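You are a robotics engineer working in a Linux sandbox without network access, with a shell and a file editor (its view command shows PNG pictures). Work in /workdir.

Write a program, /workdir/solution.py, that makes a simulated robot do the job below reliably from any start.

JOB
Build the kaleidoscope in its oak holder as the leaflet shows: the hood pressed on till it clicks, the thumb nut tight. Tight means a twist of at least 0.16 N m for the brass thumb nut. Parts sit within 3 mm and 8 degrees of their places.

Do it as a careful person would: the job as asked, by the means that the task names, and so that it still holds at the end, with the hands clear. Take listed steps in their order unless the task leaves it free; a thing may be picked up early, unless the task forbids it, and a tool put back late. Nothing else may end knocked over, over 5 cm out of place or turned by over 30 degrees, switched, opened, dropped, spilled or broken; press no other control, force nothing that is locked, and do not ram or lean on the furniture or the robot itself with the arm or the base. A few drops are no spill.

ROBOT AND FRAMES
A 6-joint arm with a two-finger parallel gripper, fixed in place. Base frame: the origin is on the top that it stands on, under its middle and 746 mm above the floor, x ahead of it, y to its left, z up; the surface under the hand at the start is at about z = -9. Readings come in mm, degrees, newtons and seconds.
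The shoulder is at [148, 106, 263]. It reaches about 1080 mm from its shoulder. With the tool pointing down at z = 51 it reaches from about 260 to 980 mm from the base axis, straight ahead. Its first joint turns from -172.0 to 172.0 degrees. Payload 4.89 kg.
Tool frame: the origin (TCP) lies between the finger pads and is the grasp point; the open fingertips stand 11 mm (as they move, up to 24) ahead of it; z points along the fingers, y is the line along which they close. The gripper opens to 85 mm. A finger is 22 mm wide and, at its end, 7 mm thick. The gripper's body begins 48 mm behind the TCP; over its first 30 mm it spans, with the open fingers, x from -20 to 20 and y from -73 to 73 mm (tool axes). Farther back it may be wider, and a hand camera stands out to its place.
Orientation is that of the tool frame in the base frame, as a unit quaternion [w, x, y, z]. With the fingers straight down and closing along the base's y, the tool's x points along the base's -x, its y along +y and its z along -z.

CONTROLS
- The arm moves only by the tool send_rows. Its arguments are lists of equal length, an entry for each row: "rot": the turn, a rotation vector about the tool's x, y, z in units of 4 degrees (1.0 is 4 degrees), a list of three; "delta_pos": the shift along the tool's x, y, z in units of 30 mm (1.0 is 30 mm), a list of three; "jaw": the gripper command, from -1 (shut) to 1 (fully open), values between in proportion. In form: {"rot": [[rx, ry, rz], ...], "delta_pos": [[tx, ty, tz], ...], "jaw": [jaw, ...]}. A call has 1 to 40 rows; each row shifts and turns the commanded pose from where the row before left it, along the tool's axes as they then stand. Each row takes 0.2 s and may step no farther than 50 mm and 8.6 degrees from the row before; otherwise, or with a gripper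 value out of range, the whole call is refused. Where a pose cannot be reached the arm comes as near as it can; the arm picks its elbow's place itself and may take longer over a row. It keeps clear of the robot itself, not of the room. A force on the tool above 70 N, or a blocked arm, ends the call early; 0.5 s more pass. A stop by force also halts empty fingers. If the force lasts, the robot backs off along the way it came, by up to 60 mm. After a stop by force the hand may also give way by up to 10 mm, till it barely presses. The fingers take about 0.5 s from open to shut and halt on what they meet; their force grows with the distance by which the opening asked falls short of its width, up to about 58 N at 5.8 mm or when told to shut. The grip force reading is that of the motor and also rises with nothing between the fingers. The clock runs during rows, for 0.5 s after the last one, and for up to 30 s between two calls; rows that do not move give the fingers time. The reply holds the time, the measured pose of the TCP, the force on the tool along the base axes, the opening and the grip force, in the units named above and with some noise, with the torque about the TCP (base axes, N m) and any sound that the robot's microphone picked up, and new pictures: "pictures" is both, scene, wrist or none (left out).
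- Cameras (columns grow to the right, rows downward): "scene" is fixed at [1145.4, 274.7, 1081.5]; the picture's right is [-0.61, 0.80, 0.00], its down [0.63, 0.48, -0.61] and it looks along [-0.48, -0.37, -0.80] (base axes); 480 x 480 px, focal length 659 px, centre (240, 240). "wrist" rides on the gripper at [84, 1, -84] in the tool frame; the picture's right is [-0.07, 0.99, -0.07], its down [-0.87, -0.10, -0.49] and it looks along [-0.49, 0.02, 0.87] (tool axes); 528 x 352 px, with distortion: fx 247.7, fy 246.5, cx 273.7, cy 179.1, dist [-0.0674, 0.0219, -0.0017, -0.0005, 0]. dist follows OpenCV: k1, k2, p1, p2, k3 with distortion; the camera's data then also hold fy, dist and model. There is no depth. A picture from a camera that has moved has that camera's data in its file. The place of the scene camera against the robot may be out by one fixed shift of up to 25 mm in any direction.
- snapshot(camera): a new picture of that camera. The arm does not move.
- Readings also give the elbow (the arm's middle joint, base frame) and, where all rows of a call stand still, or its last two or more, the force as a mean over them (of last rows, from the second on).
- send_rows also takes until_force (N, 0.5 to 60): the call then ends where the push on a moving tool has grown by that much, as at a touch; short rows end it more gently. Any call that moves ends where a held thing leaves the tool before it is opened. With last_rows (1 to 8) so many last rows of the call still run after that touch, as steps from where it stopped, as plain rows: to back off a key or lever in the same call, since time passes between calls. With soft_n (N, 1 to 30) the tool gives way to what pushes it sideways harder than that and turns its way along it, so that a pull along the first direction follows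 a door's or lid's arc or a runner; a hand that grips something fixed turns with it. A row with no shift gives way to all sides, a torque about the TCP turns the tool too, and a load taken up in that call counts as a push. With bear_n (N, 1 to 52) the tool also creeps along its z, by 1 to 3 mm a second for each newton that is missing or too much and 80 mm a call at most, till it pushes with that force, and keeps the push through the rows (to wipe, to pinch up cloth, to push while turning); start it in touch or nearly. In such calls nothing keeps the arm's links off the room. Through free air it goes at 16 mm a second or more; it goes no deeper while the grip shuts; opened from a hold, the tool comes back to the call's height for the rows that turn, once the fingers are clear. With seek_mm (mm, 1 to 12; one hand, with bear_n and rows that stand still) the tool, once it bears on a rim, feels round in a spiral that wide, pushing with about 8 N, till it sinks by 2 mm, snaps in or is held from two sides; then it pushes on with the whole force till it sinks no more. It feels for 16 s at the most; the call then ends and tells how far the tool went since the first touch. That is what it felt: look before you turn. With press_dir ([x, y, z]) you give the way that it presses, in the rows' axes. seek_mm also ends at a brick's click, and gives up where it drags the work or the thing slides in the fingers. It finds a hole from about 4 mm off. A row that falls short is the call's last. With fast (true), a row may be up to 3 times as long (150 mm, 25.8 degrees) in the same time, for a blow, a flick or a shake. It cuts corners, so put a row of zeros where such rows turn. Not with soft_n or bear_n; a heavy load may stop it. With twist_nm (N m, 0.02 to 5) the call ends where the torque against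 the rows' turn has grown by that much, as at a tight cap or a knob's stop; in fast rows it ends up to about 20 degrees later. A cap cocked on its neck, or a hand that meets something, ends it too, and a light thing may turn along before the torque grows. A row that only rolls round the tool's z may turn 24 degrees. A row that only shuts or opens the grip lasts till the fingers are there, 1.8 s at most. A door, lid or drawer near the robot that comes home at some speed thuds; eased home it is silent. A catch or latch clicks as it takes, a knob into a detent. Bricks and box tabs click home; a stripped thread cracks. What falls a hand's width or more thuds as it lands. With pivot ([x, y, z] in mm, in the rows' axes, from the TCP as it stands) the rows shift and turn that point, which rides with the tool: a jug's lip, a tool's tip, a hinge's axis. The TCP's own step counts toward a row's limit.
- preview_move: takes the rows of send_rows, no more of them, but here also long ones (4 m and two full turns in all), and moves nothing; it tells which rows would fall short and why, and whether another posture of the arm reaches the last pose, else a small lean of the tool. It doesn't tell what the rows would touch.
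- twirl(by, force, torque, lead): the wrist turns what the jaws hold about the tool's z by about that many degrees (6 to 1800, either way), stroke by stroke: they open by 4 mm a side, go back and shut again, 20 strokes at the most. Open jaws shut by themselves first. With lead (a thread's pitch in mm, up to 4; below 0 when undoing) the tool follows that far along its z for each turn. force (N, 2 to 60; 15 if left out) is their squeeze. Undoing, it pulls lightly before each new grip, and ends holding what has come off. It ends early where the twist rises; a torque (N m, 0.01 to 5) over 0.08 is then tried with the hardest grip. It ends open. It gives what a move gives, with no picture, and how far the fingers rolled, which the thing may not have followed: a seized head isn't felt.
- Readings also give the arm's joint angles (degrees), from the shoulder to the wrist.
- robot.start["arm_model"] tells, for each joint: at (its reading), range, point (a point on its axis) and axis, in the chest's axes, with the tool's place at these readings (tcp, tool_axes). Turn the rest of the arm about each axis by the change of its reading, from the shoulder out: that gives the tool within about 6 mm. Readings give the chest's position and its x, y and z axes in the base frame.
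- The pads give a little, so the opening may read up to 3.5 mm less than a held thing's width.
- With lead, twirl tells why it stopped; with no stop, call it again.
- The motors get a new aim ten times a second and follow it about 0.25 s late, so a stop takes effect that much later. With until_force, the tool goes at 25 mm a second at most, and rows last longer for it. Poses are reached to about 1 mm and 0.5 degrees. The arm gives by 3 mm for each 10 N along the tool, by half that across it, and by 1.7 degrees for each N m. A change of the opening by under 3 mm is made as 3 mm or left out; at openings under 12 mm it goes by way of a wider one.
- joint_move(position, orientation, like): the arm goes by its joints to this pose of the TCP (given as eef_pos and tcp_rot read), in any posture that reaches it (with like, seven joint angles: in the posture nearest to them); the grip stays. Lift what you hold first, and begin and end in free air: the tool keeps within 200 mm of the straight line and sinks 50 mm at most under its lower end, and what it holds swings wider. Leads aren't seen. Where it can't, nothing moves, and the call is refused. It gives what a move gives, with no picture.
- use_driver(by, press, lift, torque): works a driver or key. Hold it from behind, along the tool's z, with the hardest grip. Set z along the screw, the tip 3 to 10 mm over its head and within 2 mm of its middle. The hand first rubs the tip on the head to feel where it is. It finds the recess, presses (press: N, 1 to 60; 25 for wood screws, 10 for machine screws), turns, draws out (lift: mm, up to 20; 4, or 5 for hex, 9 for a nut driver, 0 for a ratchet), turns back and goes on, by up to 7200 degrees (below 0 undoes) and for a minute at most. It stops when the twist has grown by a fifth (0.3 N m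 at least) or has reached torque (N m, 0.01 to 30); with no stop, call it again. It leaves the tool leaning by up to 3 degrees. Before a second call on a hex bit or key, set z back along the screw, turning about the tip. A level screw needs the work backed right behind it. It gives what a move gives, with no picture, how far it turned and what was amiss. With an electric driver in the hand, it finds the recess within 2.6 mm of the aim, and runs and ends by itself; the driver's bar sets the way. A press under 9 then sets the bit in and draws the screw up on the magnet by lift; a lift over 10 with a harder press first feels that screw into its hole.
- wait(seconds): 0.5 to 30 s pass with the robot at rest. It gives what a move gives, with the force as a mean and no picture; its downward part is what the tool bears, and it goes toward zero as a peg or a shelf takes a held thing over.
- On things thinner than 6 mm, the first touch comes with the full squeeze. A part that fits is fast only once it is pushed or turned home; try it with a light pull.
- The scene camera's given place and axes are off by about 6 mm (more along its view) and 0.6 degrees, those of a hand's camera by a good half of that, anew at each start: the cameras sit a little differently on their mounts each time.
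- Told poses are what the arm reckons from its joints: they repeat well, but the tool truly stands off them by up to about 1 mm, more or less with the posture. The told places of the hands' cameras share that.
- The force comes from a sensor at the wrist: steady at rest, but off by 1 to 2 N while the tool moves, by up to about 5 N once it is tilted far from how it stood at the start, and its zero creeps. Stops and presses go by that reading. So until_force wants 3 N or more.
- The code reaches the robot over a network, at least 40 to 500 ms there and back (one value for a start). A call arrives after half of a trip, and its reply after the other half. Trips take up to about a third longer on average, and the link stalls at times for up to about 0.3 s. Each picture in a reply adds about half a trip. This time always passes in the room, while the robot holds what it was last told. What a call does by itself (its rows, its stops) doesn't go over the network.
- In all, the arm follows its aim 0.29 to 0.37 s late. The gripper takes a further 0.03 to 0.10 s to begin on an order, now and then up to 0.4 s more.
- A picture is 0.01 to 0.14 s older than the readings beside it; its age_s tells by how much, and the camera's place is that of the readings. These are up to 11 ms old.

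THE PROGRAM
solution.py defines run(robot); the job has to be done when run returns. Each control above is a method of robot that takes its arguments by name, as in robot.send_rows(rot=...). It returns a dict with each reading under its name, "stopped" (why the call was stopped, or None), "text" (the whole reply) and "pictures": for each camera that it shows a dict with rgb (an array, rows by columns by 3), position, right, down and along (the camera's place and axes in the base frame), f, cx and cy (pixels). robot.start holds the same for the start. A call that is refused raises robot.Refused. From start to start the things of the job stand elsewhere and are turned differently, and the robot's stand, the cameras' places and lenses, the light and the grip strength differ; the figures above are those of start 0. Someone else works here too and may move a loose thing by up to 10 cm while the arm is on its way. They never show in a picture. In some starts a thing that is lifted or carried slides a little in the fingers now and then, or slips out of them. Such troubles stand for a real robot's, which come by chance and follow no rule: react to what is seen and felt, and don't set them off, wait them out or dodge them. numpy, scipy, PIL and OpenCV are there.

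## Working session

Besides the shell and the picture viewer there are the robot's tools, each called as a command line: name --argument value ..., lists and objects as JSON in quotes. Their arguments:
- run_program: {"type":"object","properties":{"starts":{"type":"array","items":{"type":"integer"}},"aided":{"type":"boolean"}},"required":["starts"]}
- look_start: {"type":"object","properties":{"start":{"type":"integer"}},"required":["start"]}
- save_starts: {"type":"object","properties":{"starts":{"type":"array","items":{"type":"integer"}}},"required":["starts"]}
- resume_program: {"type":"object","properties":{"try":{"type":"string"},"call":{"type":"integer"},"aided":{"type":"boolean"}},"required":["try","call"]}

Start 0 reads:
time_s: 0.0
eef_pos: [556.5, -239.6, 409.3]
tcp_rot: [0.0, -0.001, 1.0, 0.0]
ft_force: [0.0, 0.0, 0.0]
wrist_torque: [0.0, 0.0, 0.0]
opening: 85.1
grasp_force: 0.0
joint angles: [-39.9, 6.0, 0.0, 89.1, 95.1, 90.0, -39.9]
elbow: [97.9, -23.1, 685.9]
chest position: [-0.1, 0.1, 262.9]
chest axes: [[1.0, 0.0005, 0.0], [-0.0005, 1.0, 0.0], [0.0, 0.0, 1.0]]
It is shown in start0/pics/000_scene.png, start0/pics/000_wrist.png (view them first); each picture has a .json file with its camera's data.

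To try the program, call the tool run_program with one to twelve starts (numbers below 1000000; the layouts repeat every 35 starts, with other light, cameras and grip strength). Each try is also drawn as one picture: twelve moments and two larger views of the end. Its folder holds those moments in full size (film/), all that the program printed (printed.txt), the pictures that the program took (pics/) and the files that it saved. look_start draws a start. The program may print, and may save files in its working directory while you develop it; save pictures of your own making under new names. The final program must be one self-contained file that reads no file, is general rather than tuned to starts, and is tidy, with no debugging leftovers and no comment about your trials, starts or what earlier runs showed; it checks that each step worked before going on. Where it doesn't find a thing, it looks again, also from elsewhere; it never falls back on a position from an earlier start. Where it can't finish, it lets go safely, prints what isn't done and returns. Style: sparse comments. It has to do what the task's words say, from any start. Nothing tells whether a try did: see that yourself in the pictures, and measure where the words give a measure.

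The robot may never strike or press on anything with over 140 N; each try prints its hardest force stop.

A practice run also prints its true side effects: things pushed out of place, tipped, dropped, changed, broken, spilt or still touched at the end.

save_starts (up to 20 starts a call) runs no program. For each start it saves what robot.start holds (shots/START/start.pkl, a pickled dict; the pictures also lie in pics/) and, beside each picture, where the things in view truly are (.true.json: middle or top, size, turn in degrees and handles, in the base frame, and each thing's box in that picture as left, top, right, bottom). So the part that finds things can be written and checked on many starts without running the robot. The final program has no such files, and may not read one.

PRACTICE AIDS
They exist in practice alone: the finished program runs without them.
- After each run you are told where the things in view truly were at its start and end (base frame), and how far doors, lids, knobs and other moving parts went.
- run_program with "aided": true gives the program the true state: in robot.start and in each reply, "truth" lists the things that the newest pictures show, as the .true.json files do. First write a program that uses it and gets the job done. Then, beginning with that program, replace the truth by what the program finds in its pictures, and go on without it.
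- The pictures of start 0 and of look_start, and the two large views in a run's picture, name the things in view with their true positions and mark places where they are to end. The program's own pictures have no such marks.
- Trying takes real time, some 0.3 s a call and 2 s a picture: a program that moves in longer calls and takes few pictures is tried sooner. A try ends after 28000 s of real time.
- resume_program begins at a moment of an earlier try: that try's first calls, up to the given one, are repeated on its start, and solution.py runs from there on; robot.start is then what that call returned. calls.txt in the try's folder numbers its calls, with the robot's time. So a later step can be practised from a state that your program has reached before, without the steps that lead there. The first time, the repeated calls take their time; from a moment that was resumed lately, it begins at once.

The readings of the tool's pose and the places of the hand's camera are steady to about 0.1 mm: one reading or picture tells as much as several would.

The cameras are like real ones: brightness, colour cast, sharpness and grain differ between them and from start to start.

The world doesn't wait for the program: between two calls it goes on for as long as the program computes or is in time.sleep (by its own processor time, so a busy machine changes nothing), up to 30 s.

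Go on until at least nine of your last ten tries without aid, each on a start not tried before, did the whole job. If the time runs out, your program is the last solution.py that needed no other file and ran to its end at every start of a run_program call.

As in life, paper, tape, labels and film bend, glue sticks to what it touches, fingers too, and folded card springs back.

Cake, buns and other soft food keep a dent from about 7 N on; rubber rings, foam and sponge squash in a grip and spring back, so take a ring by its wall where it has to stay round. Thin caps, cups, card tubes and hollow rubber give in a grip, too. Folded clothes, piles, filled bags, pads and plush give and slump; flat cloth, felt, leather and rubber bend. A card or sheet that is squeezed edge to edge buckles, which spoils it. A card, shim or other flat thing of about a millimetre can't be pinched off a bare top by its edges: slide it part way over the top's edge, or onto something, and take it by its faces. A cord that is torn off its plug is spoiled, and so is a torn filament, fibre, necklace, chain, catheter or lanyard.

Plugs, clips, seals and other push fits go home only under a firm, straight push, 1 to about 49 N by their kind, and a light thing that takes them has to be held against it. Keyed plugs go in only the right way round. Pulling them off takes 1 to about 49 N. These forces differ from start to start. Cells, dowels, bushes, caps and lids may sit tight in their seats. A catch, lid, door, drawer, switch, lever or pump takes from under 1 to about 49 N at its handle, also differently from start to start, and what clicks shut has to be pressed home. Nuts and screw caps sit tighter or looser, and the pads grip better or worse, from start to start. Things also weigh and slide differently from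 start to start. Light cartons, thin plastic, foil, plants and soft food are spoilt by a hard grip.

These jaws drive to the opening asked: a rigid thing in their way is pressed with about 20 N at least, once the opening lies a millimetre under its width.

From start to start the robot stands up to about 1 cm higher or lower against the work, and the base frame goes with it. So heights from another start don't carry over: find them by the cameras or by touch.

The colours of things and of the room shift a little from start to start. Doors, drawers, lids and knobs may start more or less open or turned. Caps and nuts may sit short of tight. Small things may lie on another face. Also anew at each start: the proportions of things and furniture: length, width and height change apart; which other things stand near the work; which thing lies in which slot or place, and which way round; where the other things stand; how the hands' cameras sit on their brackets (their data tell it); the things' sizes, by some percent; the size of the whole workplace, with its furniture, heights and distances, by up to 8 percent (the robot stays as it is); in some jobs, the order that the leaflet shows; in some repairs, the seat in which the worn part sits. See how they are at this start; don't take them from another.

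```bash
cd /workdir; ls -laR . | head -50; cat start0/pics/*.json; nproc; free -g; python3 -c "import cv2, scipy, numpy; print(cv2.__version__, scipy.__version__, numpy.__version__)"
```

```text
.:
total 16
drwxr-xr-x  4 agent agent 4096 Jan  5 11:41 .
drwxr-xr-x 22 root  root  4096 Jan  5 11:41 ..
drwxr-xr-x  2 agent agent 4096 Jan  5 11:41 pics
drwxr-xr-x  3 agent agent 4096 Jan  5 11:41 start0

./pics:
total 8
drwxr-xr-x 2 agent agent 4096 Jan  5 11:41 .
drwxr-xr-x 4 agent agent 4096 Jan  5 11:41 ..

./start0:
total 12
drwxr-xr-x 3 agent agent 4096 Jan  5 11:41 .
drwxr-xr-x 4 agent agent 4096 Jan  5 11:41 ..
drwxr-xr-x 2 agent agent 4096 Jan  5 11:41 pics

./start0/pics:
total 588
drwxr-xr-x 2 agent agent   4096 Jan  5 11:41 .
drwxr-xr-x 3 agent agent   4096 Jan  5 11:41 ..
-rw-r--r-- 1 agent agent    196 Jan  1  1970 000_scene.json
-rw-r--r-- 1 agent agent 342427 Jan  1  1970 000_scene.png
-rw-r--r-- 1 agent agent    274 Jan  1  1970 000_wrist.json
-rw-r--r-- 1 agent agent 238002 Jan  1  1970 000_wrist.png
{"position": [1145.4, 274.7, 1081.5], "right": [-0.6052, 0.7961, 0.0], "down": [0.6337, 0.4817, -0.6053], "along": [-0.4818, -0.3663, -0.796], "f": 659.4, "cx": 240.0, "cy": 240.0, "age_s": 0.039}{"position": [472.2, -238.9, 492.7], "right": [0.072, 0.995, 0.0702], "down": [0.8675, -0.0972, 0.4879], "along": [0.4922, 0.0257, -0.8701], "f": 247.7, "cx": 273.7, "cy": 179.1, "fy": 246.5, "dist": [-0.0674, 0.0219, -0.0017, -0.0005, 0], "model": "radial", "age_s": 0.053}2
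               total        used        free      shared  buff/cache   available
Mem:               3           0           3           0           0           3
Swap:              0           0           0
4.12.0 1.16.1 2.3.5
```

View /workdir/start0/pics/000_scene.png

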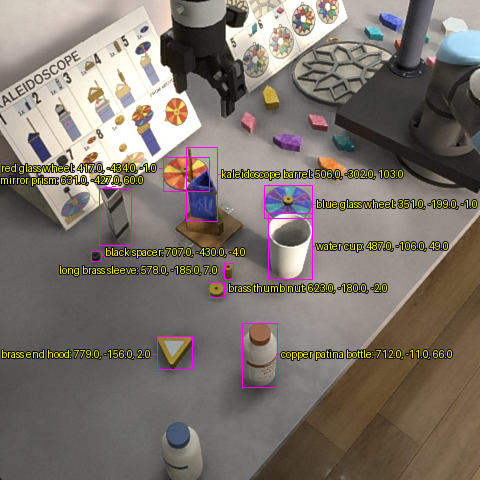

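View /workdir/start0/pics/000_wrist.png

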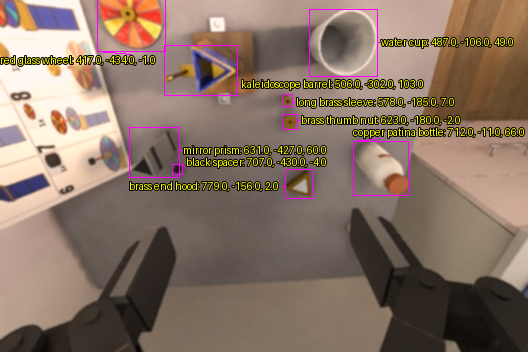

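save_starts --starts '[0,1,2,3,4,5,6,7,8,9,10,11,12,13,14,15,16,17,18,19]'

```text
shots/0: start.pkl, pics/000_scene.true.json, pics/000_wrist.true.json
shots/1: start.pkl, pics/000_scene.true.json, pics/000_wrist.true.json
shots/2: start.pkl, pics/000_scene.true.json, pics/000_wrist.true.json
shots/3: start.pkl, pics/000_scene.true.json, pics/000_wrist.true.json
shots/4: start.pkl, pics/000_scene.true.json, pics/000_wrist.true.json
shots/5: start.pkl, pics/000_scene.true.json, pics/000_wrist.true.json
shots/6: start.pkl, pics/000_scene.true.json, pics/000_wrist.true.json
shots/7: start.pkl, pics/000_scene.true.json, pics/000_wrist.true.json
shots/8: start.pkl, pics/000_scene.true.json, pics/000_wrist.true.json
shots/9: start.pkl, pics/000_scene.true.json, pics/000_wrist.true.json
shots/10: start.pkl, pics/000_scene.true.json, pics/000_wrist.true.json
shots/11: start.pkl, pics/000_scene.true.json, pics/000_wrist.true.json
shots/12: start.pkl, pics/000_scene.true.json, pics/000_wrist.true.json
shots/13: start.pkl, pics/000_scene.true.json, pics/000_wrist.true.json
shots/14: start.pkl, pics/000_scene.true.json, pics/000_wrist.true.json
shots/15: start.pkl, pics/000_scene.true.json, pics/000_wrist.true.json
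shots/16: start.pkl, pics/000_scene.true.json, pics/000_wrist.true.json
shots/17: start.pkl, pics/000_scene.true.json, pics/000_wrist.true.json
shots/18: start.pkl, pics/000_scene.true.json, pics/000_wrist.true.json
shots/19: start.pkl, pics/000_scene.true.json, pics/000_wrist.true.json
```

```bash
cd /workdir; ls -R shots | head -30; cat shots/0/pics/*.true.json; python3 -c "
import pickle
d=pickle.load(open('shots/0/start.pkl','rb'))
for k,v in d.items():
    if k!='pictures': print(k,v)
for c,p in d['pictures'].items():
    print(c,{k:(v if k!='rgb' else v.shape) for k,v in p.items()})
"
```

```text
shots:
0
1
10
11
12
13
14
15
16
17
18
19
2
3
4
5
6
7
8
9

shots/0:
pics
start.pkl

shots/0/pics:
000_scene.json
000_scene.png
000_scene.true.json
{"time_s": 0.0, "things": [{"name": "mirror prism", "centre": [631.0, -427.0, 60.0], "size": [42.0, 37.0, 139.0], "yaw": -113.0, "tilt": 0, "foot_top_z": [-9.0, 130.0], "box": [99, 188, 131, 245]}, {"name": "long brass sleeve", "centre": [578.0, -185.0, 7.0], "size": [16.0, 16.0, 32.0], "yaw": 113.0, "tilt": 0, "foot_top_z": [-9.0, 23.0], "box": [224, 263, 233, 279]}, {"name": "blue glass wheel", "centre": [351.0, -199.0, -1.0], "size": [105.0, 105.0, 16.0], "yaw": -76.0, "tilt": 0, "foot_top_z": [-9.0, 7.0], "box": [264, 185, 312, 218]}, {"name": "black spacer", "centre": [707.0, -430.0, -4.0], "size": [18.0, 18.0, 9.0], "yaw": -122.0, "tilt": 0, "foot_top_z": [-9.0, 0.0], "box": [91, 251, 101, 261]}, {"name": "red glass wheel", "centre": [417.0, -434.0, -1.0], "size": [105.0, 105.0, 16.0], "yaw": 66.0, "tilt": 0, "foot_top_z": [-9.0, 7.0], "box": [163, 157, 209, 191]}, {"name": "brass end hood", "centre": [779.0, -156.0, 2.0], "size": [64.0, 56.0, 21.0], "yaw": 125.0, "tilt": 0, "foot_top_z": [-9.0, 12.0], "box": [157, 336, 192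, 369]}, {"name": "brass thumb nut", "centre": [623.0, -180.0, -2.0], "size": [29.0, 29.0, 14.0], "yaw": -103.0, "tilt": 0, "foot_top_z": [-9.0, 5.0], "box": [209, 282, 224, 297]}, {"name": "kaleidoscope barrel", "centre": [506.0, -302.0, 103.0], "size": [63.0, 75.0, 203.0], "yaw": 176.0, "tilt": 0, "foot_top_z": [1.0, 204.0], "box": [186, 147, 217, 221]}, {"name": "water cup", "centre": [487.0, -106.0, 49.0], "size": [83.0, 81.0, 117.0], "yaw": 158.0, "tilt": 0, "foot_top_z": [-9.0, 108.0], "box": [268, 213, 312, 279]}, {"name": "copper patina bottle", "centre": [712.0, -11.0, 66.0], "size": [59.0, 59.0, 150.0], "yaw": -175.0, "tilt": 0, "foot_top_z": [-9.0, 141.0], "box": [242, 323, 277, 387]}]}{"time_s": 0.0, "things": [{"name": "mirror prism", "centre": [631.0, -427.0, 60.0], "size": [42.0, 37.0, 139.0], "yaw": -113.0, "tilt": 0, "foot_top_z": [-9.0, 130.0], "box": [129, 127, 179, 177]}, {"name": "long brass sleeve", "centre": [578.0, -185.0, 7.0], "size": [16.0, 16.0, 32.0], "yaw": 113.0, "tilt": 0, "foot_top_z": [-9.0, 23.0], "box": [282, 94, 292, 106]}, {"name": "blue glass wheel", "centre": [351.0, -199.0, -1.0], "size": [105.0, 105.0, 16.0], "yaw": -76.0, "tilt": 0, "foot_top_z": [-9.0, 7.0]}, {"name": "black spacer", "centre": [707.0, -430.0, -4.0], "size": [18.0, 18.0, 9.0], "yaw": -122.0, "tilt": 0, "foot_top_z": [-9.0, 0.0], "box": [172, 164, 182, 174]}, {"name": "red glass wheel", "centre": [417.0, -434.0, -1.0], "size": [105.0, 105.0, 16.0], "yaw": 66.0, "tilt": 0, "foot_top_z": [-9.0, 7.0], "box": [97, -7, 165, 51]}, {"name": "brass end hood", "centre": [779.0, -156.0, 2.0], "size": [64.0, 56.0, 21.0], "yaw": 125.0, "tilt": 0, "foot_top_z": [-9.0, 12.0], "box": [285, 169, 312, 198]}, {"name": "brass thumb nut", "centre": [623.0, -180.0, -2.0], "size": [29.0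, 29.0, 14.0], "yaw": -103.0, "tilt": 0, "foot_top_z": [-9.0, 5.0], "box": [282, 114, 297, 129]}, {"name": "kaleidoscope barrel", "centre": [506.0, -302.0, 103.0], "size": [63.0, 75.0, 203.0], "yaw": 176.0, "tilt": 0, "foot_top_z": [1.0, 204.0], "box": [164, 45, 237, 95]}, {"name": "water cup", "centre": [487.0, -106.0, 49.0], "size": [83.0, 81.0, 117.0], "yaw": 158.0, "tilt": 0, "foot_top_z": [-9.0, 108.0], "box": [309, 9, 377, 76]}, {"name": "copper patina bottle", "centre": [712.0, -11.0, 66.0], "size": [59.0, 59.0, 150.0], "yaw": -175.0, "tilt": 0, "foot_top_z": [-9.0, 141.0], "box": [353, 141, 408, 195]}]}stopped None
text time_s: 0.0
eef_pos: [556.5, -239.6, 409.3]
tcp_rot: [0.0, -0.001, 1.0, 0.0]
ft_force: [0.0, 0.0, 0.0]
wrist_torque: [0.0, 0.0, 0.0]
opening: 85.1
grasp_force: 0.0
joint angles: [-39.9, 6.0, 0.0, 89.1, 95.1, 90.0, -39.9]
elbow: [97.9, -23.1, 685.9]
chest position: [-0.1, 0.1, 262.9]
chest axes: [[1.0, 0.0005, 0.0], [-0.0005, 1.0, 0.0], [0.0, 0.0, 1.0]]
time_s 0.0
eef_pos [556.5, -239.6, 409.3]
tcp_rot [0.0, -0.001, 1.0, 0.0]
ft_force [0.0, 0.0, 0.0]
wrist_torque [0.0, 0.0, 0.0]
opening 85.1
grasp_force 0.0
joint angles [-39.9, 6.0, 0.0, 89.1, 95.1, 90.0, -39.9]
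elbow [97.9, -23.1, 685.9]
chest position [-0.1, 0.1, 262.9]
chest axes [[1.0, 0.0005, 0.0], [-0.0005, 1.0, 0.0], [0.0, 0.0, 1.0]]
arm_model {'at': [-39.86, 5.97, 0.0, 89.07, 95.06, 90.03, -39.93], 'range': [[-170.0, 170.0], [-95.0, 112.0], [0.0, 0.0], [2.0, 164.0], [-66.0, 273.0], [-170.0, 170.0], [-175.0, 175.0]], 'point': [[60.0, 0.0, 0.0], [148.5, 105.9, 0.0], [148.5, 105.9, 0.0], [98.4, -22.9, 422.7], [398.1, -273.2, 388.3], [479.5, -175.7, 388.3], [556.3, -239.9, 288.4]], 'axis': [[0.0, 0.0, 1.0], [0.641, 0.7676, 0.0], [0.0, 0.0, 0.0], [0.641, 0.7676, 0.0], [-0.641, -0.7676, 0.0], [-0.7676, 0.641, -0.0005], [0.0001, -0.0007, -1.0]], 'slides': [False, False, False, False, False, False, False], 'tcp': [556.3, -240.0, 146.3], 'tool_axes': [[-1.0, -0.0011, -0.0001], [-0.0011, 1.0, -0.0007], [0.0001, -0.0007, -1.0]]}
scene {'position': array([1145.4,  274.7, 1081.5]), 'right': array([-0.6052,  0.7961,  0.    ]), 'down': array([ 0.6337,  0.4817, -0.6053]), 'along': array([-0.4818, -0.3663, -0.796 ]), 'f': 659.4, 'cx': 240.0, 'cy': 240.0, 'age_s': 0.039, 'rgb': (480, 480, 3)}
wrist {'position': array([ 472.2, -238.9,  492.7]), 'right': array([0.072 , 0.995 , 0.0702]), 'down': array([ 0.8675, -0.0972,  0.4879]), 'along': array([ 0.4922,  0.0257, -0.8701]), 'f': 247.7, 'cx': 273.7, 'cy': 179.1, 'fy': 246.5, 'dist': array([-0.0674,  0.0219, -0.0017, -0.0005,  0.    ]), 'model': 'radial', 'age_s': 0.053, 'rgb': (352, 528, 3)}
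```

save_starts --starts '[20,21,22,23,24,25,26,27,28,29,30,31,32,33,34,35,36,37,38,39]'

```text
shots/20: start.pkl, pics/000_scene.true.json, pics/000_wrist.true.json
shots/21: start.pkl, pics/000_scene.true.json, pics/000_wrist.true.json
shots/22: start.pkl, pics/000_scene.true.json, pics/000_wrist.true.json
shots/23: start.pkl, pics/000_scene.true.json, pics/000_wrist.true.json
shots/24: start.pkl, pics/000_scene.true.json, pics/000_wrist.true.json
shots/25: start.pkl, pics/000_scene.true.json, pics/000_wrist.true.json
shots/26: start.pkl, pics/000_scene.true.json, pics/000_wrist.true.json
shots/27: start.pkl, pics/000_scene.true.json, pics/000_wrist.true.json
shots/28: start.pkl, pics/000_scene.true.json, pics/000_wrist.true.json
shots/29: start.pkl, pics/000_scene.true.json, pics/000_wrist.true.json
shots/30: start.pkl, pics/000_scene.true.json, pics/000_wrist.true.json
shots/31: start.pkl, pics/000_scene.true.json, pics/000_wrist.true.json
shots/32: start.pkl, pics/000_scene.true.json, pics/000_wrist.true.json
shots/33: start.pkl, pics/000_scene.true.json, pics/000_wrist.true.json
shots/34: start.pkl, pics/000_scene.true.json, pics/000_wrist.true.json
shots/35: start.pkl, pics/000_scene.true.json, pics/000_wrist.true.json
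shots/36: start.pkl, pics/000_scene.true.json, pics/000_wrist.true.json
shots/37: start.pkl, pics/000_scene.true.json, pics/000_wrist.true.json
shots/38: start.pkl, pics/000_scene.true.json, pics/000_wrist.true.json
shots/39: start.pkl, pics/000_scene.true.json, pics/000_wrist.true.json
```

```bash
cd /workdir; mkdir -p tmp; cat > mont.py <<'E'
import sys, cv2, numpy as np
def mont(files, cols, out, scale=1.0, labels=None):
    ims=[cv2.imread(f) if isinstance(f,str) else f for f in files]
    ims=[cv2.resize(i,None,fx=scale,fy=scale,interpolation=cv2.INTER_CUBIC if scale>1 else cv2.INTER_AREA) for i in ims]
    h=max(i.shape[0] for i in ims); w=max(i.shape[1] for i in ims)
    rows=(len(ims)+cols-1)//cols
    M=np.zeros((rows*h,cols*w,3),np.uint8)
    for k,i in enumerate(ims):
        M[k//cols*h:k//cols*h+i.shape[0],k%cols*w:k%cols*w+i.shape[1]]=i
        if labels: cv2.putText(M,str(labels[k]),(k%cols*w+3,k//cols*h+14),0,0.5,(0,255,0),1)
    cv2.imwrite(out,M)
if __name__=='__main__':
    mont(sys.argv[4:],int(sys.argv[2]),sys.argv[1],float(sys.argv[3]),[f[-22:] for f in sys.argv[4:]])
E
python3 mont.py tmp/a.png 4 1 shots/{0,1,2,3,4,5,6,7,8,9,10,11}/pics/000_scene.png; python3 mont.py tmp/b.png 3 1 shots/{0,1,2,3,4,5,6,7,8,9,10,11}/pics/000_wrist.png
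```

```text
(no output)
```

View /workdir/tmp/a.png

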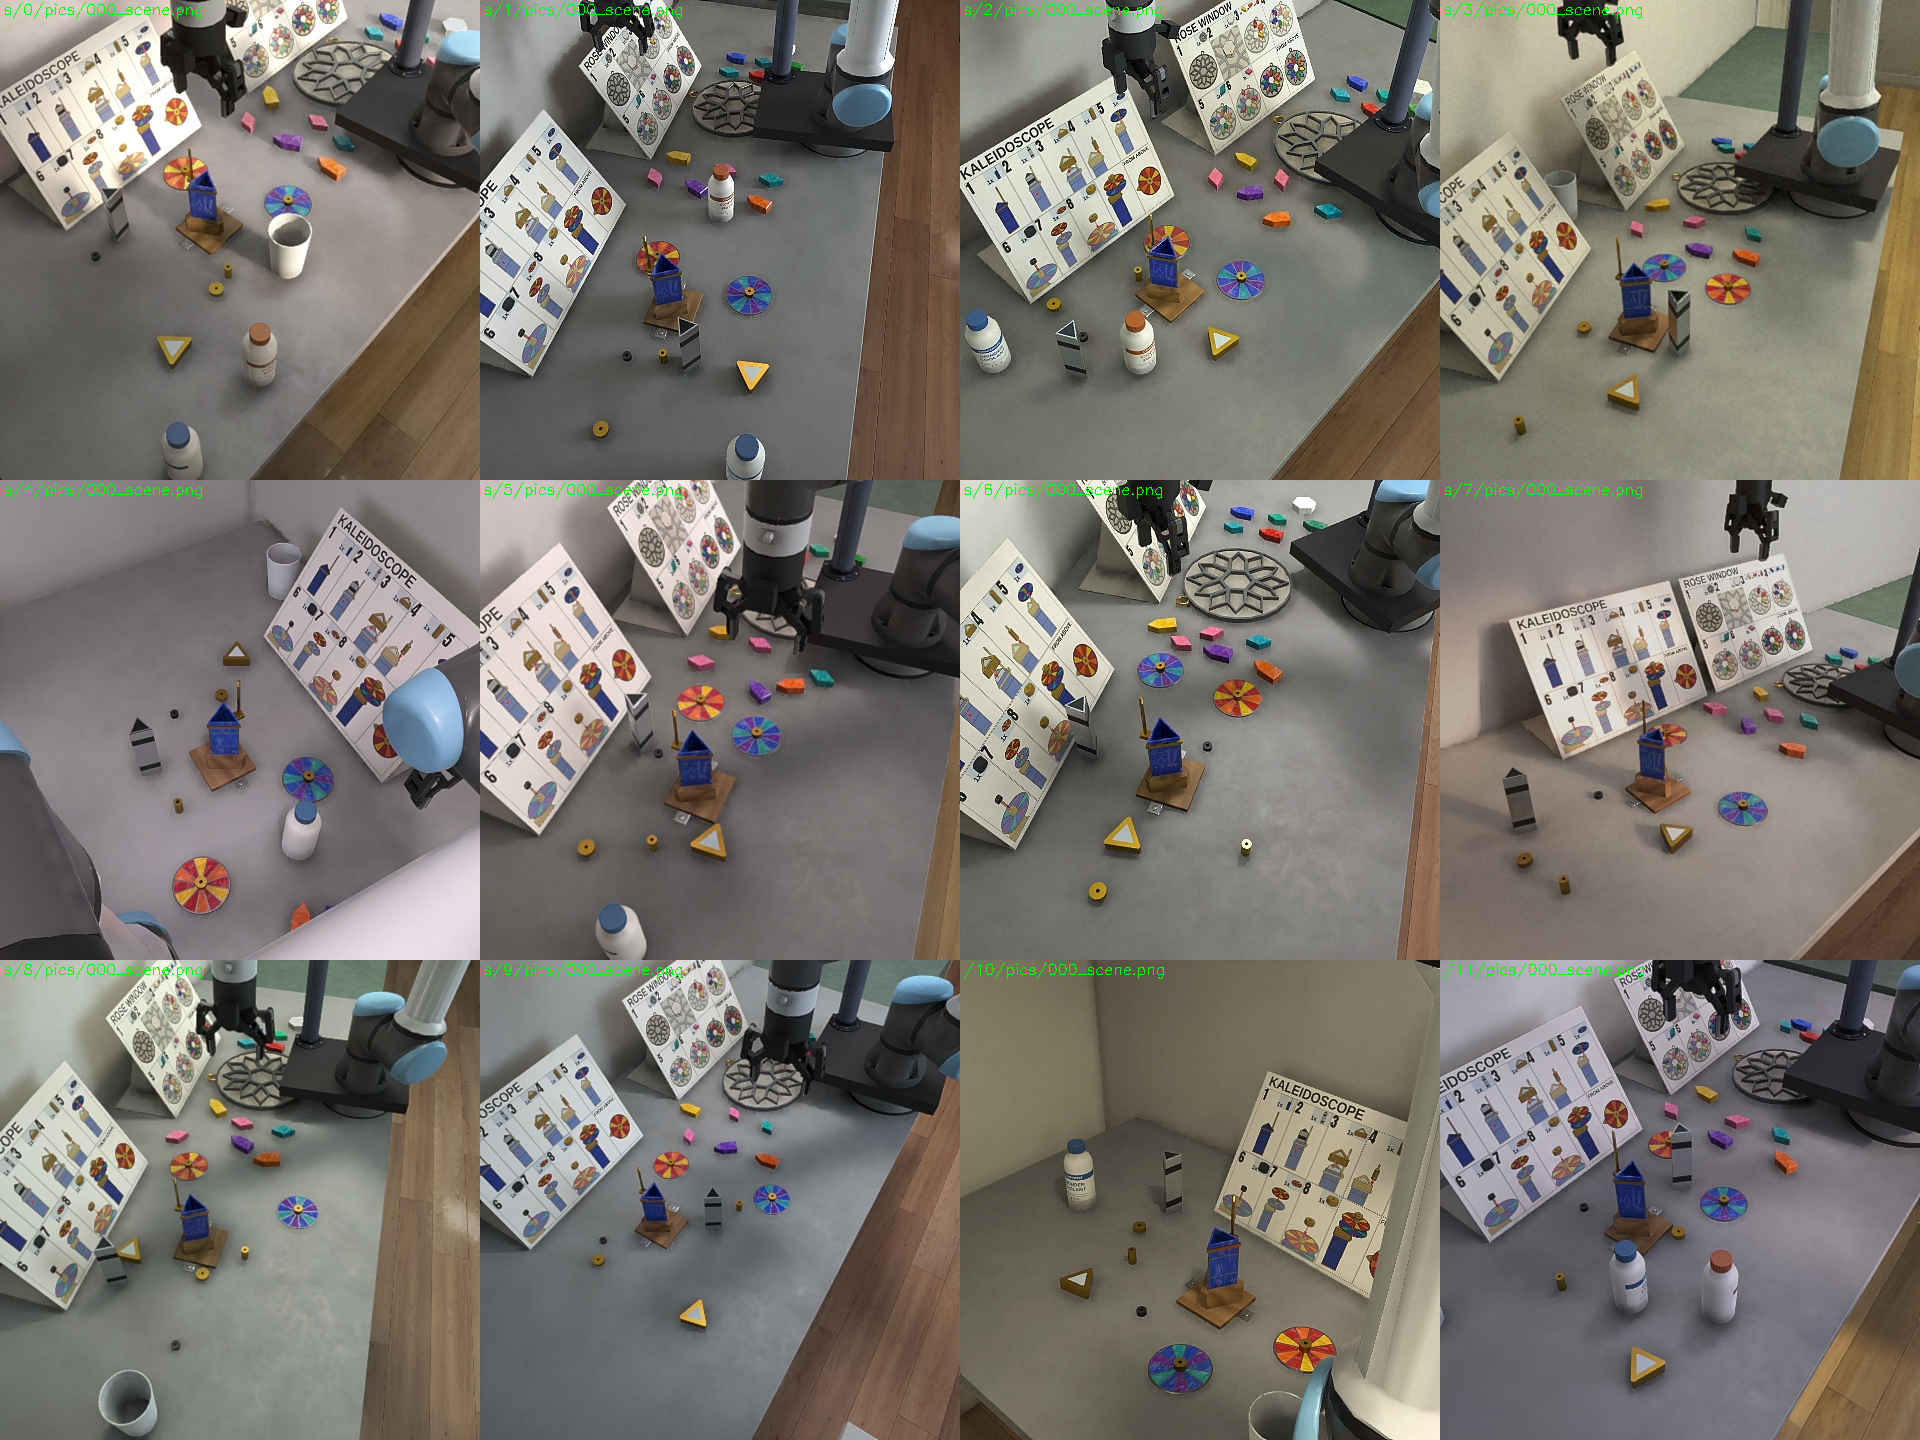

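View /workdir/tmp/b.png

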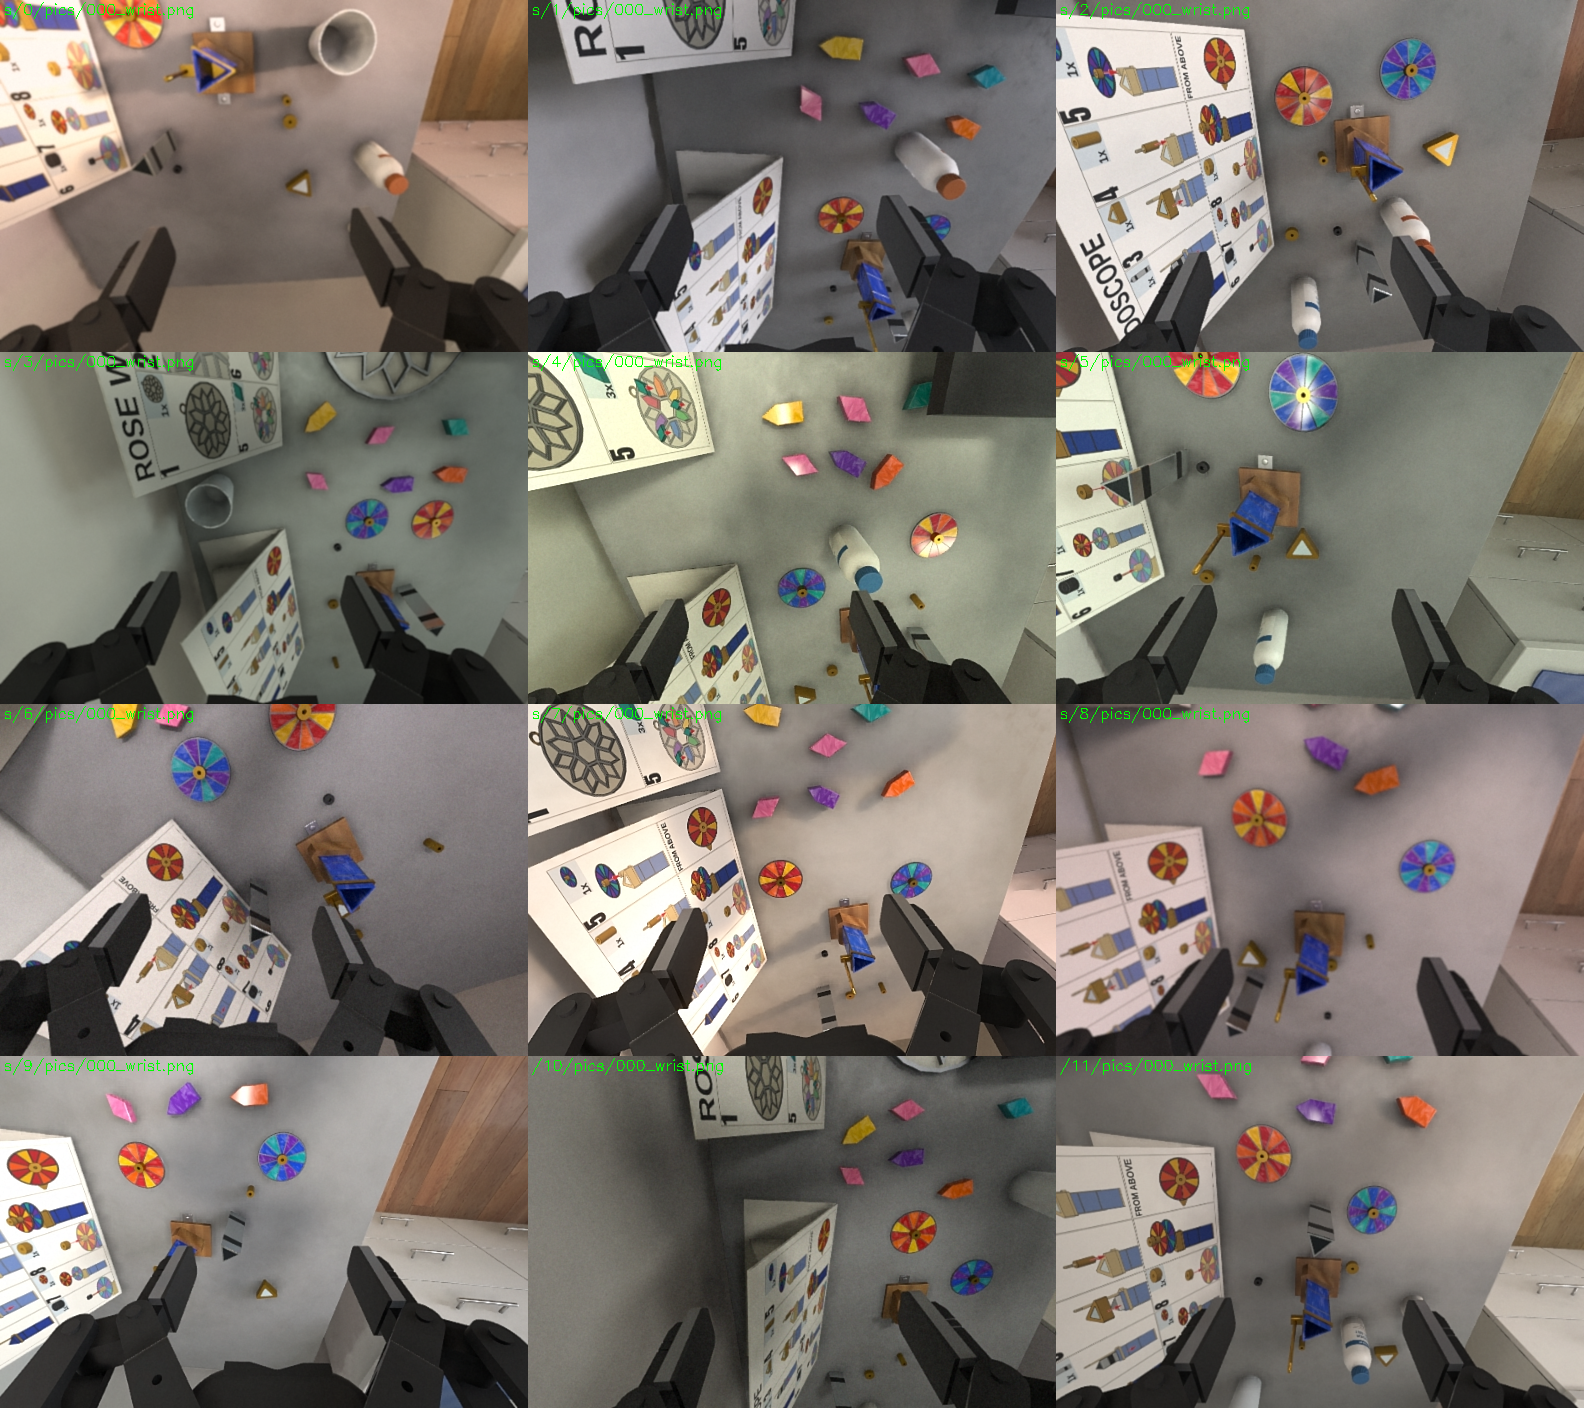

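```bash
cd /workdir; python3 mont.py tmp/a.png 6 0.66 shots/{12..35}/pics/000_scene.png; cat > tr.py <<'E'
import json,pickle,numpy as np
def truth(s):
    T={}
    for c in ('scene','wrist'):
        for t in json.load(open(f'shots/{s}/pics/000_{c}.true.json'))['things']: T[t['name']]=t
    return T
if __name__=='__main__':
  names=['kaleidoscope barrel','mirror prism','brass end hood','long brass sleeve','black spacer','brass thumb nut','blue glass wheel','red glass wheel']
  for s in range(40):
    T=truth(s)
    print(s,' | '.join(('%d,%d '%tuple(T[n]['centre'][:2])+'x'.join('%d'%v for v in T[n]['size'][(0 if i<3 else 1):])+(' y%d'%T[n]['yaw'] if i<1 else '')+('T' if T[n]['tilt'] else '')) if n in T else '-' for i,n in enumerate(names)), T[names[0]]['foot_top_z'])
E
python3 tr.py
```

```text
0 506,-302 63x75x203 y176 | 631,-427 42x37x139 | 779,-156 64x56x21 | 578,-185 16x32 | 707,-430 18x9 | 623,-180 29x14 | 351,-199 105x16 | 417,-434 105x16 [1.0, 204.0]Traceback (most recent call last):
  File "/workdir/tr.py", line 11, in <module>
    print(s,' | '.join(('%d,%d '%tuple(T[n]['centre'][:2])+'x'.join('%d'%v for v in T[n]['size'][(0 if i<3 else 1):])+(' y%d'%T[n]['yaw'] if i<1 else '')+('T' if T[n]['tilt'] else '')) if n in T else '-' for i,n in enumerate(names)), T[names[0]]['foot_top_z'])
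                                                                                                                                                                                                                                          ~^^^^^^^^^^
KeyError: 'kaleidoscope barrel'
```

View /workdir/tmp/a.png

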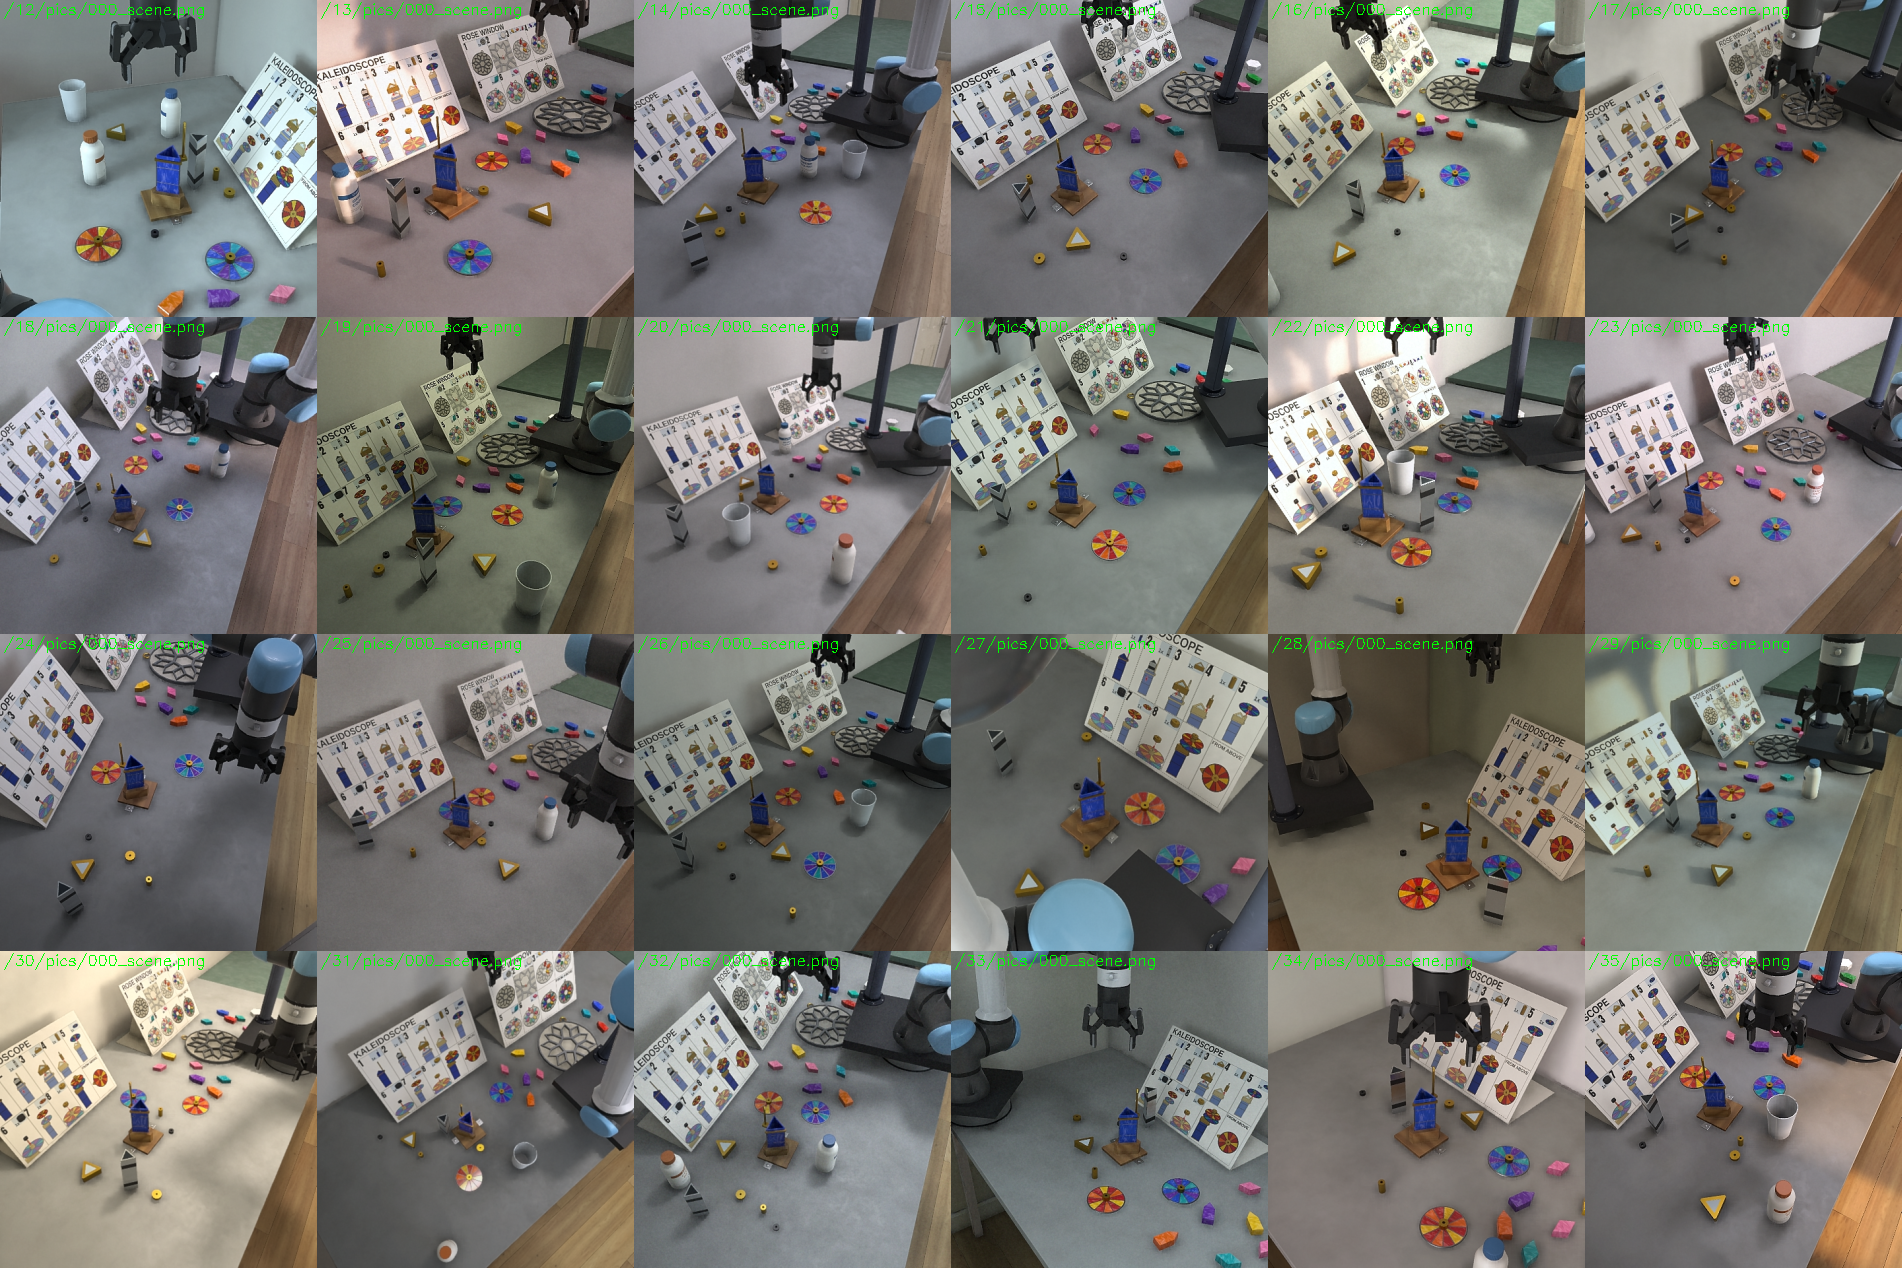

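```bash
cd /workdir; python3 -c "
from tr import *
for s in (1,2,3): 
    for k,v in truth(s).items(): print(s,v)
import collections
c=collections.Counter()
for s in range(40): c.update(truth(s).keys())
print(c)
"
```

```text
1 {'name': 'mirror prism', 'centre': [764.0, -259.0, 75.0], 'size': [40.0, 35.0, 149.0], 'yaw': 77.0, 'tilt': 0, 'foot_top_z': [0.0, 149.0], 'box': [352, 278, 383, 343]}
1 {'name': 'long brass sleeve', 'centre': [759.0, -308.0, 17.0], 'size': [16.0, 16.0, 34.0], 'yaw': 55.0, 'tilt': 0, 'foot_top_z': [0.0, 34.0]}
1 {'name': 'blue glass wheel', 'centre': [583.0, -165.0, 9.0], 'size': [100.0, 100.0, 18.0], 'yaw': -77.0, 'tilt': 0, 'foot_top_z': [0.0, 18.0], 'box': [396, 214, 423, 241]}
1 {'name': 'black spacer', 'centre': [764.0, -380.0, 5.0], 'size': [18.0, 18.0, 10.0], 'yaw': 31.0, 'tilt': 0, 'foot_top_z': [0.0, 10.0], 'box': [302, 285, 309, 292]}
1 {'name': 'red glass wheel', 'centre': [522.0, -379.0, 9.0], 'size': [100.0, 100.0, 18.0], 'yaw': 10.0, 'tilt': 0, 'foot_top_z': [0.0, 18.0], 'box': [290, 196, 336, 234]}
1 {'name': 'brass end hood', 'centre': [771.0, -136.0, 11.0], 'size': [61.0, 53.0, 23.0], 'yaw': 92.0, 'tilt': 0, 'foot_top_z': [0.0, 23.0]}
1 {'name': 'brass thumb nut', 'centre': [909.0, -384.0, 8.0], 'size': [27.0, 27.0, 15.0], 'yaw': 50.0, 'tilt': 0, 'foot_top_z': [0.0, 15.0], 'box': [296, 316, 306, 325]}
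1 {'name': 'pink glass lozenge', 'centre': [223.0, -275.0, 10.0], 'size': [37.0, 63.0, 20.0], 'yaw': 162.0, 'tilt': 0, 'foot_top_z': [0.0, 20.0], 'box': [374, 52, 412, 78]}
1 {'name': 'yellow glass petal', 'centre': [198.0, -406.0, 11.0], 'size': [28.0, 62.0, 22.0], 'yaw': 175.0, 'tilt': 0, 'foot_top_z': [0.0, 22.0], 'box': [289, 36, 336, 60]}
1 {'name': 'purple glass petal', 'centre': [298.0, -340.0, 11.0], 'size': [28.0, 62.0, 22.0], 'yaw': 152.0, 'tilt': 0, 'foot_top_z': [0.0, 22.0], 'box': [330, 101, 369, 129]}
1 {'name': 'copper patina bottle', 'centre': [366.0, -262.0, 74.0], 'size': [58.0, 58.0, 147.0], 'yaw': 147.0, 'tilt': 0, 'foot_top_z': [0.0, 147.0], 'box': [367, 131, 438, 200]}
1 {'name': 'rose window leaflet', 'centre': [-30.0, -546.0, 128.0], 'size': [460.0, 190.0, 256.0], 'yaw': 174.0, 'tilt': 0, 'foot_top_z': [0.0, 256.0], 'box': [14, -21, 270, 86]}
2 {'name': 'mirror prism', 'centre': [832.0, -238.0, 63.0], 'size': [42.0, 37.0, 142.0], 'yaw': 58.0, 'tilt': 0, 'foot_top_z': [-8.0, 134.0], 'box': [297, 239, 337, 305]}
2 {'name': 'long brass sleeve', 'centre': [601.0, -318.0, 8.0], 'size': [16.0, 16.0, 32.0], 'yaw': -104.0, 'tilt': 0, 'foot_top_z': [-8.0, 25.0], 'box': [262, 151, 272, 165]}
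2 {'name': 'blue glass wheel', 'centre': [452.0, -161.0, 1.0], 'size': [105.0, 105.0, 17.0], 'yaw': -113.0, 'tilt': 0, 'foot_top_z': [-8.0, 9.0], 'box': [323, 37, 381, 101]}
2 {'name': 'black spacer', 'centre': [776.0, -288.0, -3.0], 'size': [18.0, 18.0, 9.0], 'yaw': 49.0, 'tilt': 0, 'foot_top_z': [-8.0, 2.0], 'box': [277, 226, 286, 236]}
2 {'name': 'red glass wheel', 'centre': [491.0, -347.0, 1.0], 'size': [105.0, 105.0, 17.0], 'yaw': 115.0, 'tilt': 0, 'foot_top_z': [-8.0, 9.0], 'box': [218, 66, 278, 127]}
2 {'name': 'brass end hood', 'centre': [598.0, -90.0, 3.0], 'size': [64.0, 56.0, 22.0], 'yaw': -7.0, 'tilt': 0, 'foot_top_z': [-8.0, 14.0], 'box': [366, 131, 403, 166]}
2 {'name': 'brass thumb nut', 'centre': [771.0, -387.0, 0.0], 'size': [29.0, 29.0, 15.0], 'yaw': 144.0, 'tilt': 0, 'foot_top_z': [-8.0, 7.0], 'box': [229, 227, 243, 241]}
2 {'name': 'kaleidoscope barrel', 'centre': [584.0, -252.0, 107.0], 'size': [63.0, 75.0, 208.0], 'yaw': -178.0, 'tilt': 0, 'foot_top_z': [3.0, 211.0], 'box': [294, 137, 347, 202]}
2 {'name': 'kaleidoscope leaflet', 'centre': [593.0, -529.0, 132.0], 'size': [421.0, 192.0, 279.0], 'yaw': -178.0, 'tilt': 0, 'foot_top_z': [-8.0, 271.0], 'box': [-21, 6, 219, 346]}
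2 {'name': 'copper patina bottle', 'centre': [732.0, -167.0, 67.0], 'size': [59.0, 59.0, 150.0], 'yaw': -163.0, 'tilt': 0, 'foot_top_z': [-8.0, 142.0], 'box': [323, 197, 380, 255]}
3 {'name': 'mirror prism', 'centre': [659.0, -89.0, 64.0], 'size': [39.0, 34.0, 134.0], 'yaw': -127.0, 'tilt': 0, 'foot_top_z': [-3.0, 131.0], 'box': [395, 231, 446, 286]}
3 {'name': 'long brass sleeve', 'centre': [931.0, -227.0, 12.0], 'size': [15.0, 15.0, 31.0], 'yaw': 13.0, 'tilt': 0, 'foot_top_z': [-3.0, 27.0], 'box': [331, 304, 340, 317]}
3 {'name': 'blue glass wheel', 'centre': [474.0, -233.0, 4.0], 'size': [96.0, 96.0, 16.0], 'yaw': 11.0, 'tilt': 0, 'foot_top_z': [-3.0, 12.0], 'box': [345, 146, 389, 187]}
3 {'name': 'black spacer', 'centre': [543.0, -287.0, 1.0], 'size': [17.0, 17.0, 9.0], 'yaw': -69.0, 'tilt': 0, 'foot_top_z': [-3.0, 5.0], 'box': [333, 191, 342, 200]}
3 {'name': 'red glass wheel', 'centre': [470.0, -83.0, 4.0], 'size': [96.0, 96.0, 16.0], 'yaw': -75.0, 'tilt': 0, 'foot_top_z': [-3.0, 12.0], 'box': [411, 147, 454, 187]}
3 {'name': 'brass end hood', 'centre': [801.0, -122.0, 7.0], 'size': [59.0, 51.0, 21.0], 'yaw': 36.0, 'tilt': 0, 'foot_top_z': [-3.0, 17.0]}
3 {'name': 'brass thumb nut', 'centre': [708.0, -271.0, 3.0], 'size': [26.0, 26.0, 14.0], 'yaw': 19.0, 'tilt': 0, 'foot_top_z': [-3.0, 10.0], 'box': [327, 247, 339, 257]}
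3 {'name': 'water cup', 'centre': [415.0, -550.0, 50.0], 'size': [76.0, 74.0, 107.0], 'yaw': 101.0, 'tilt': 0, 'foot_top_z': [-3.0, 104.0], 'box': [185, 122, 233, 176]}
3 {'name': 'rose window leaflet', 'centre': [144.0, -546.0, 133.0], 'size': [389.0, 194.0, 273.0], 'yaw': -174.0, 'tilt': 0, 'foot_top_z': [-3.0, 270.0], 'box': [86, -8, 282, 146]}
3 {'name': 'pink glass lozenge', 'centre': [299.0, -249.0, 6.0], 'size': [32.0, 55.0, 19.0], 'yaw': -143.0, 'tilt': 0, 'foot_top_z': [-3.0, 15.0], 'box': [364, 74, 396, 93]}
3 {'name': 'yellow glass petal', 'centre': [279.0, -368.0, 6.0], 'size': [28.0, 61.0, 19.0], 'yaw': -135.0, 'tilt': 0, 'foot_top_z': [-3.0, 15.0], 'box': [303, 48, 337, 81]}
Counter({'mirror prism': 40, 'long brass sleeve': 40, 'blue glass wheel': 40, 'black spacer': 40, 'red glass wheel': 40, 'brass end hood': 40, 'brass thumb nut': 40, 'kaleidoscope barrel': 30, 'purple glass petal': 28, 'pink glass lozenge': 26, 'orange glass petal': 23, 'yellow glass petal': 20, 'teal glass lozenge': 19, 'kaleidoscope leaflet': 16, 'grinder coolant bottle': 11, 'copper patina bottle': 8, 'rose window leaflet': 7, 'water cup': 6, 'rose frame': 2})
```

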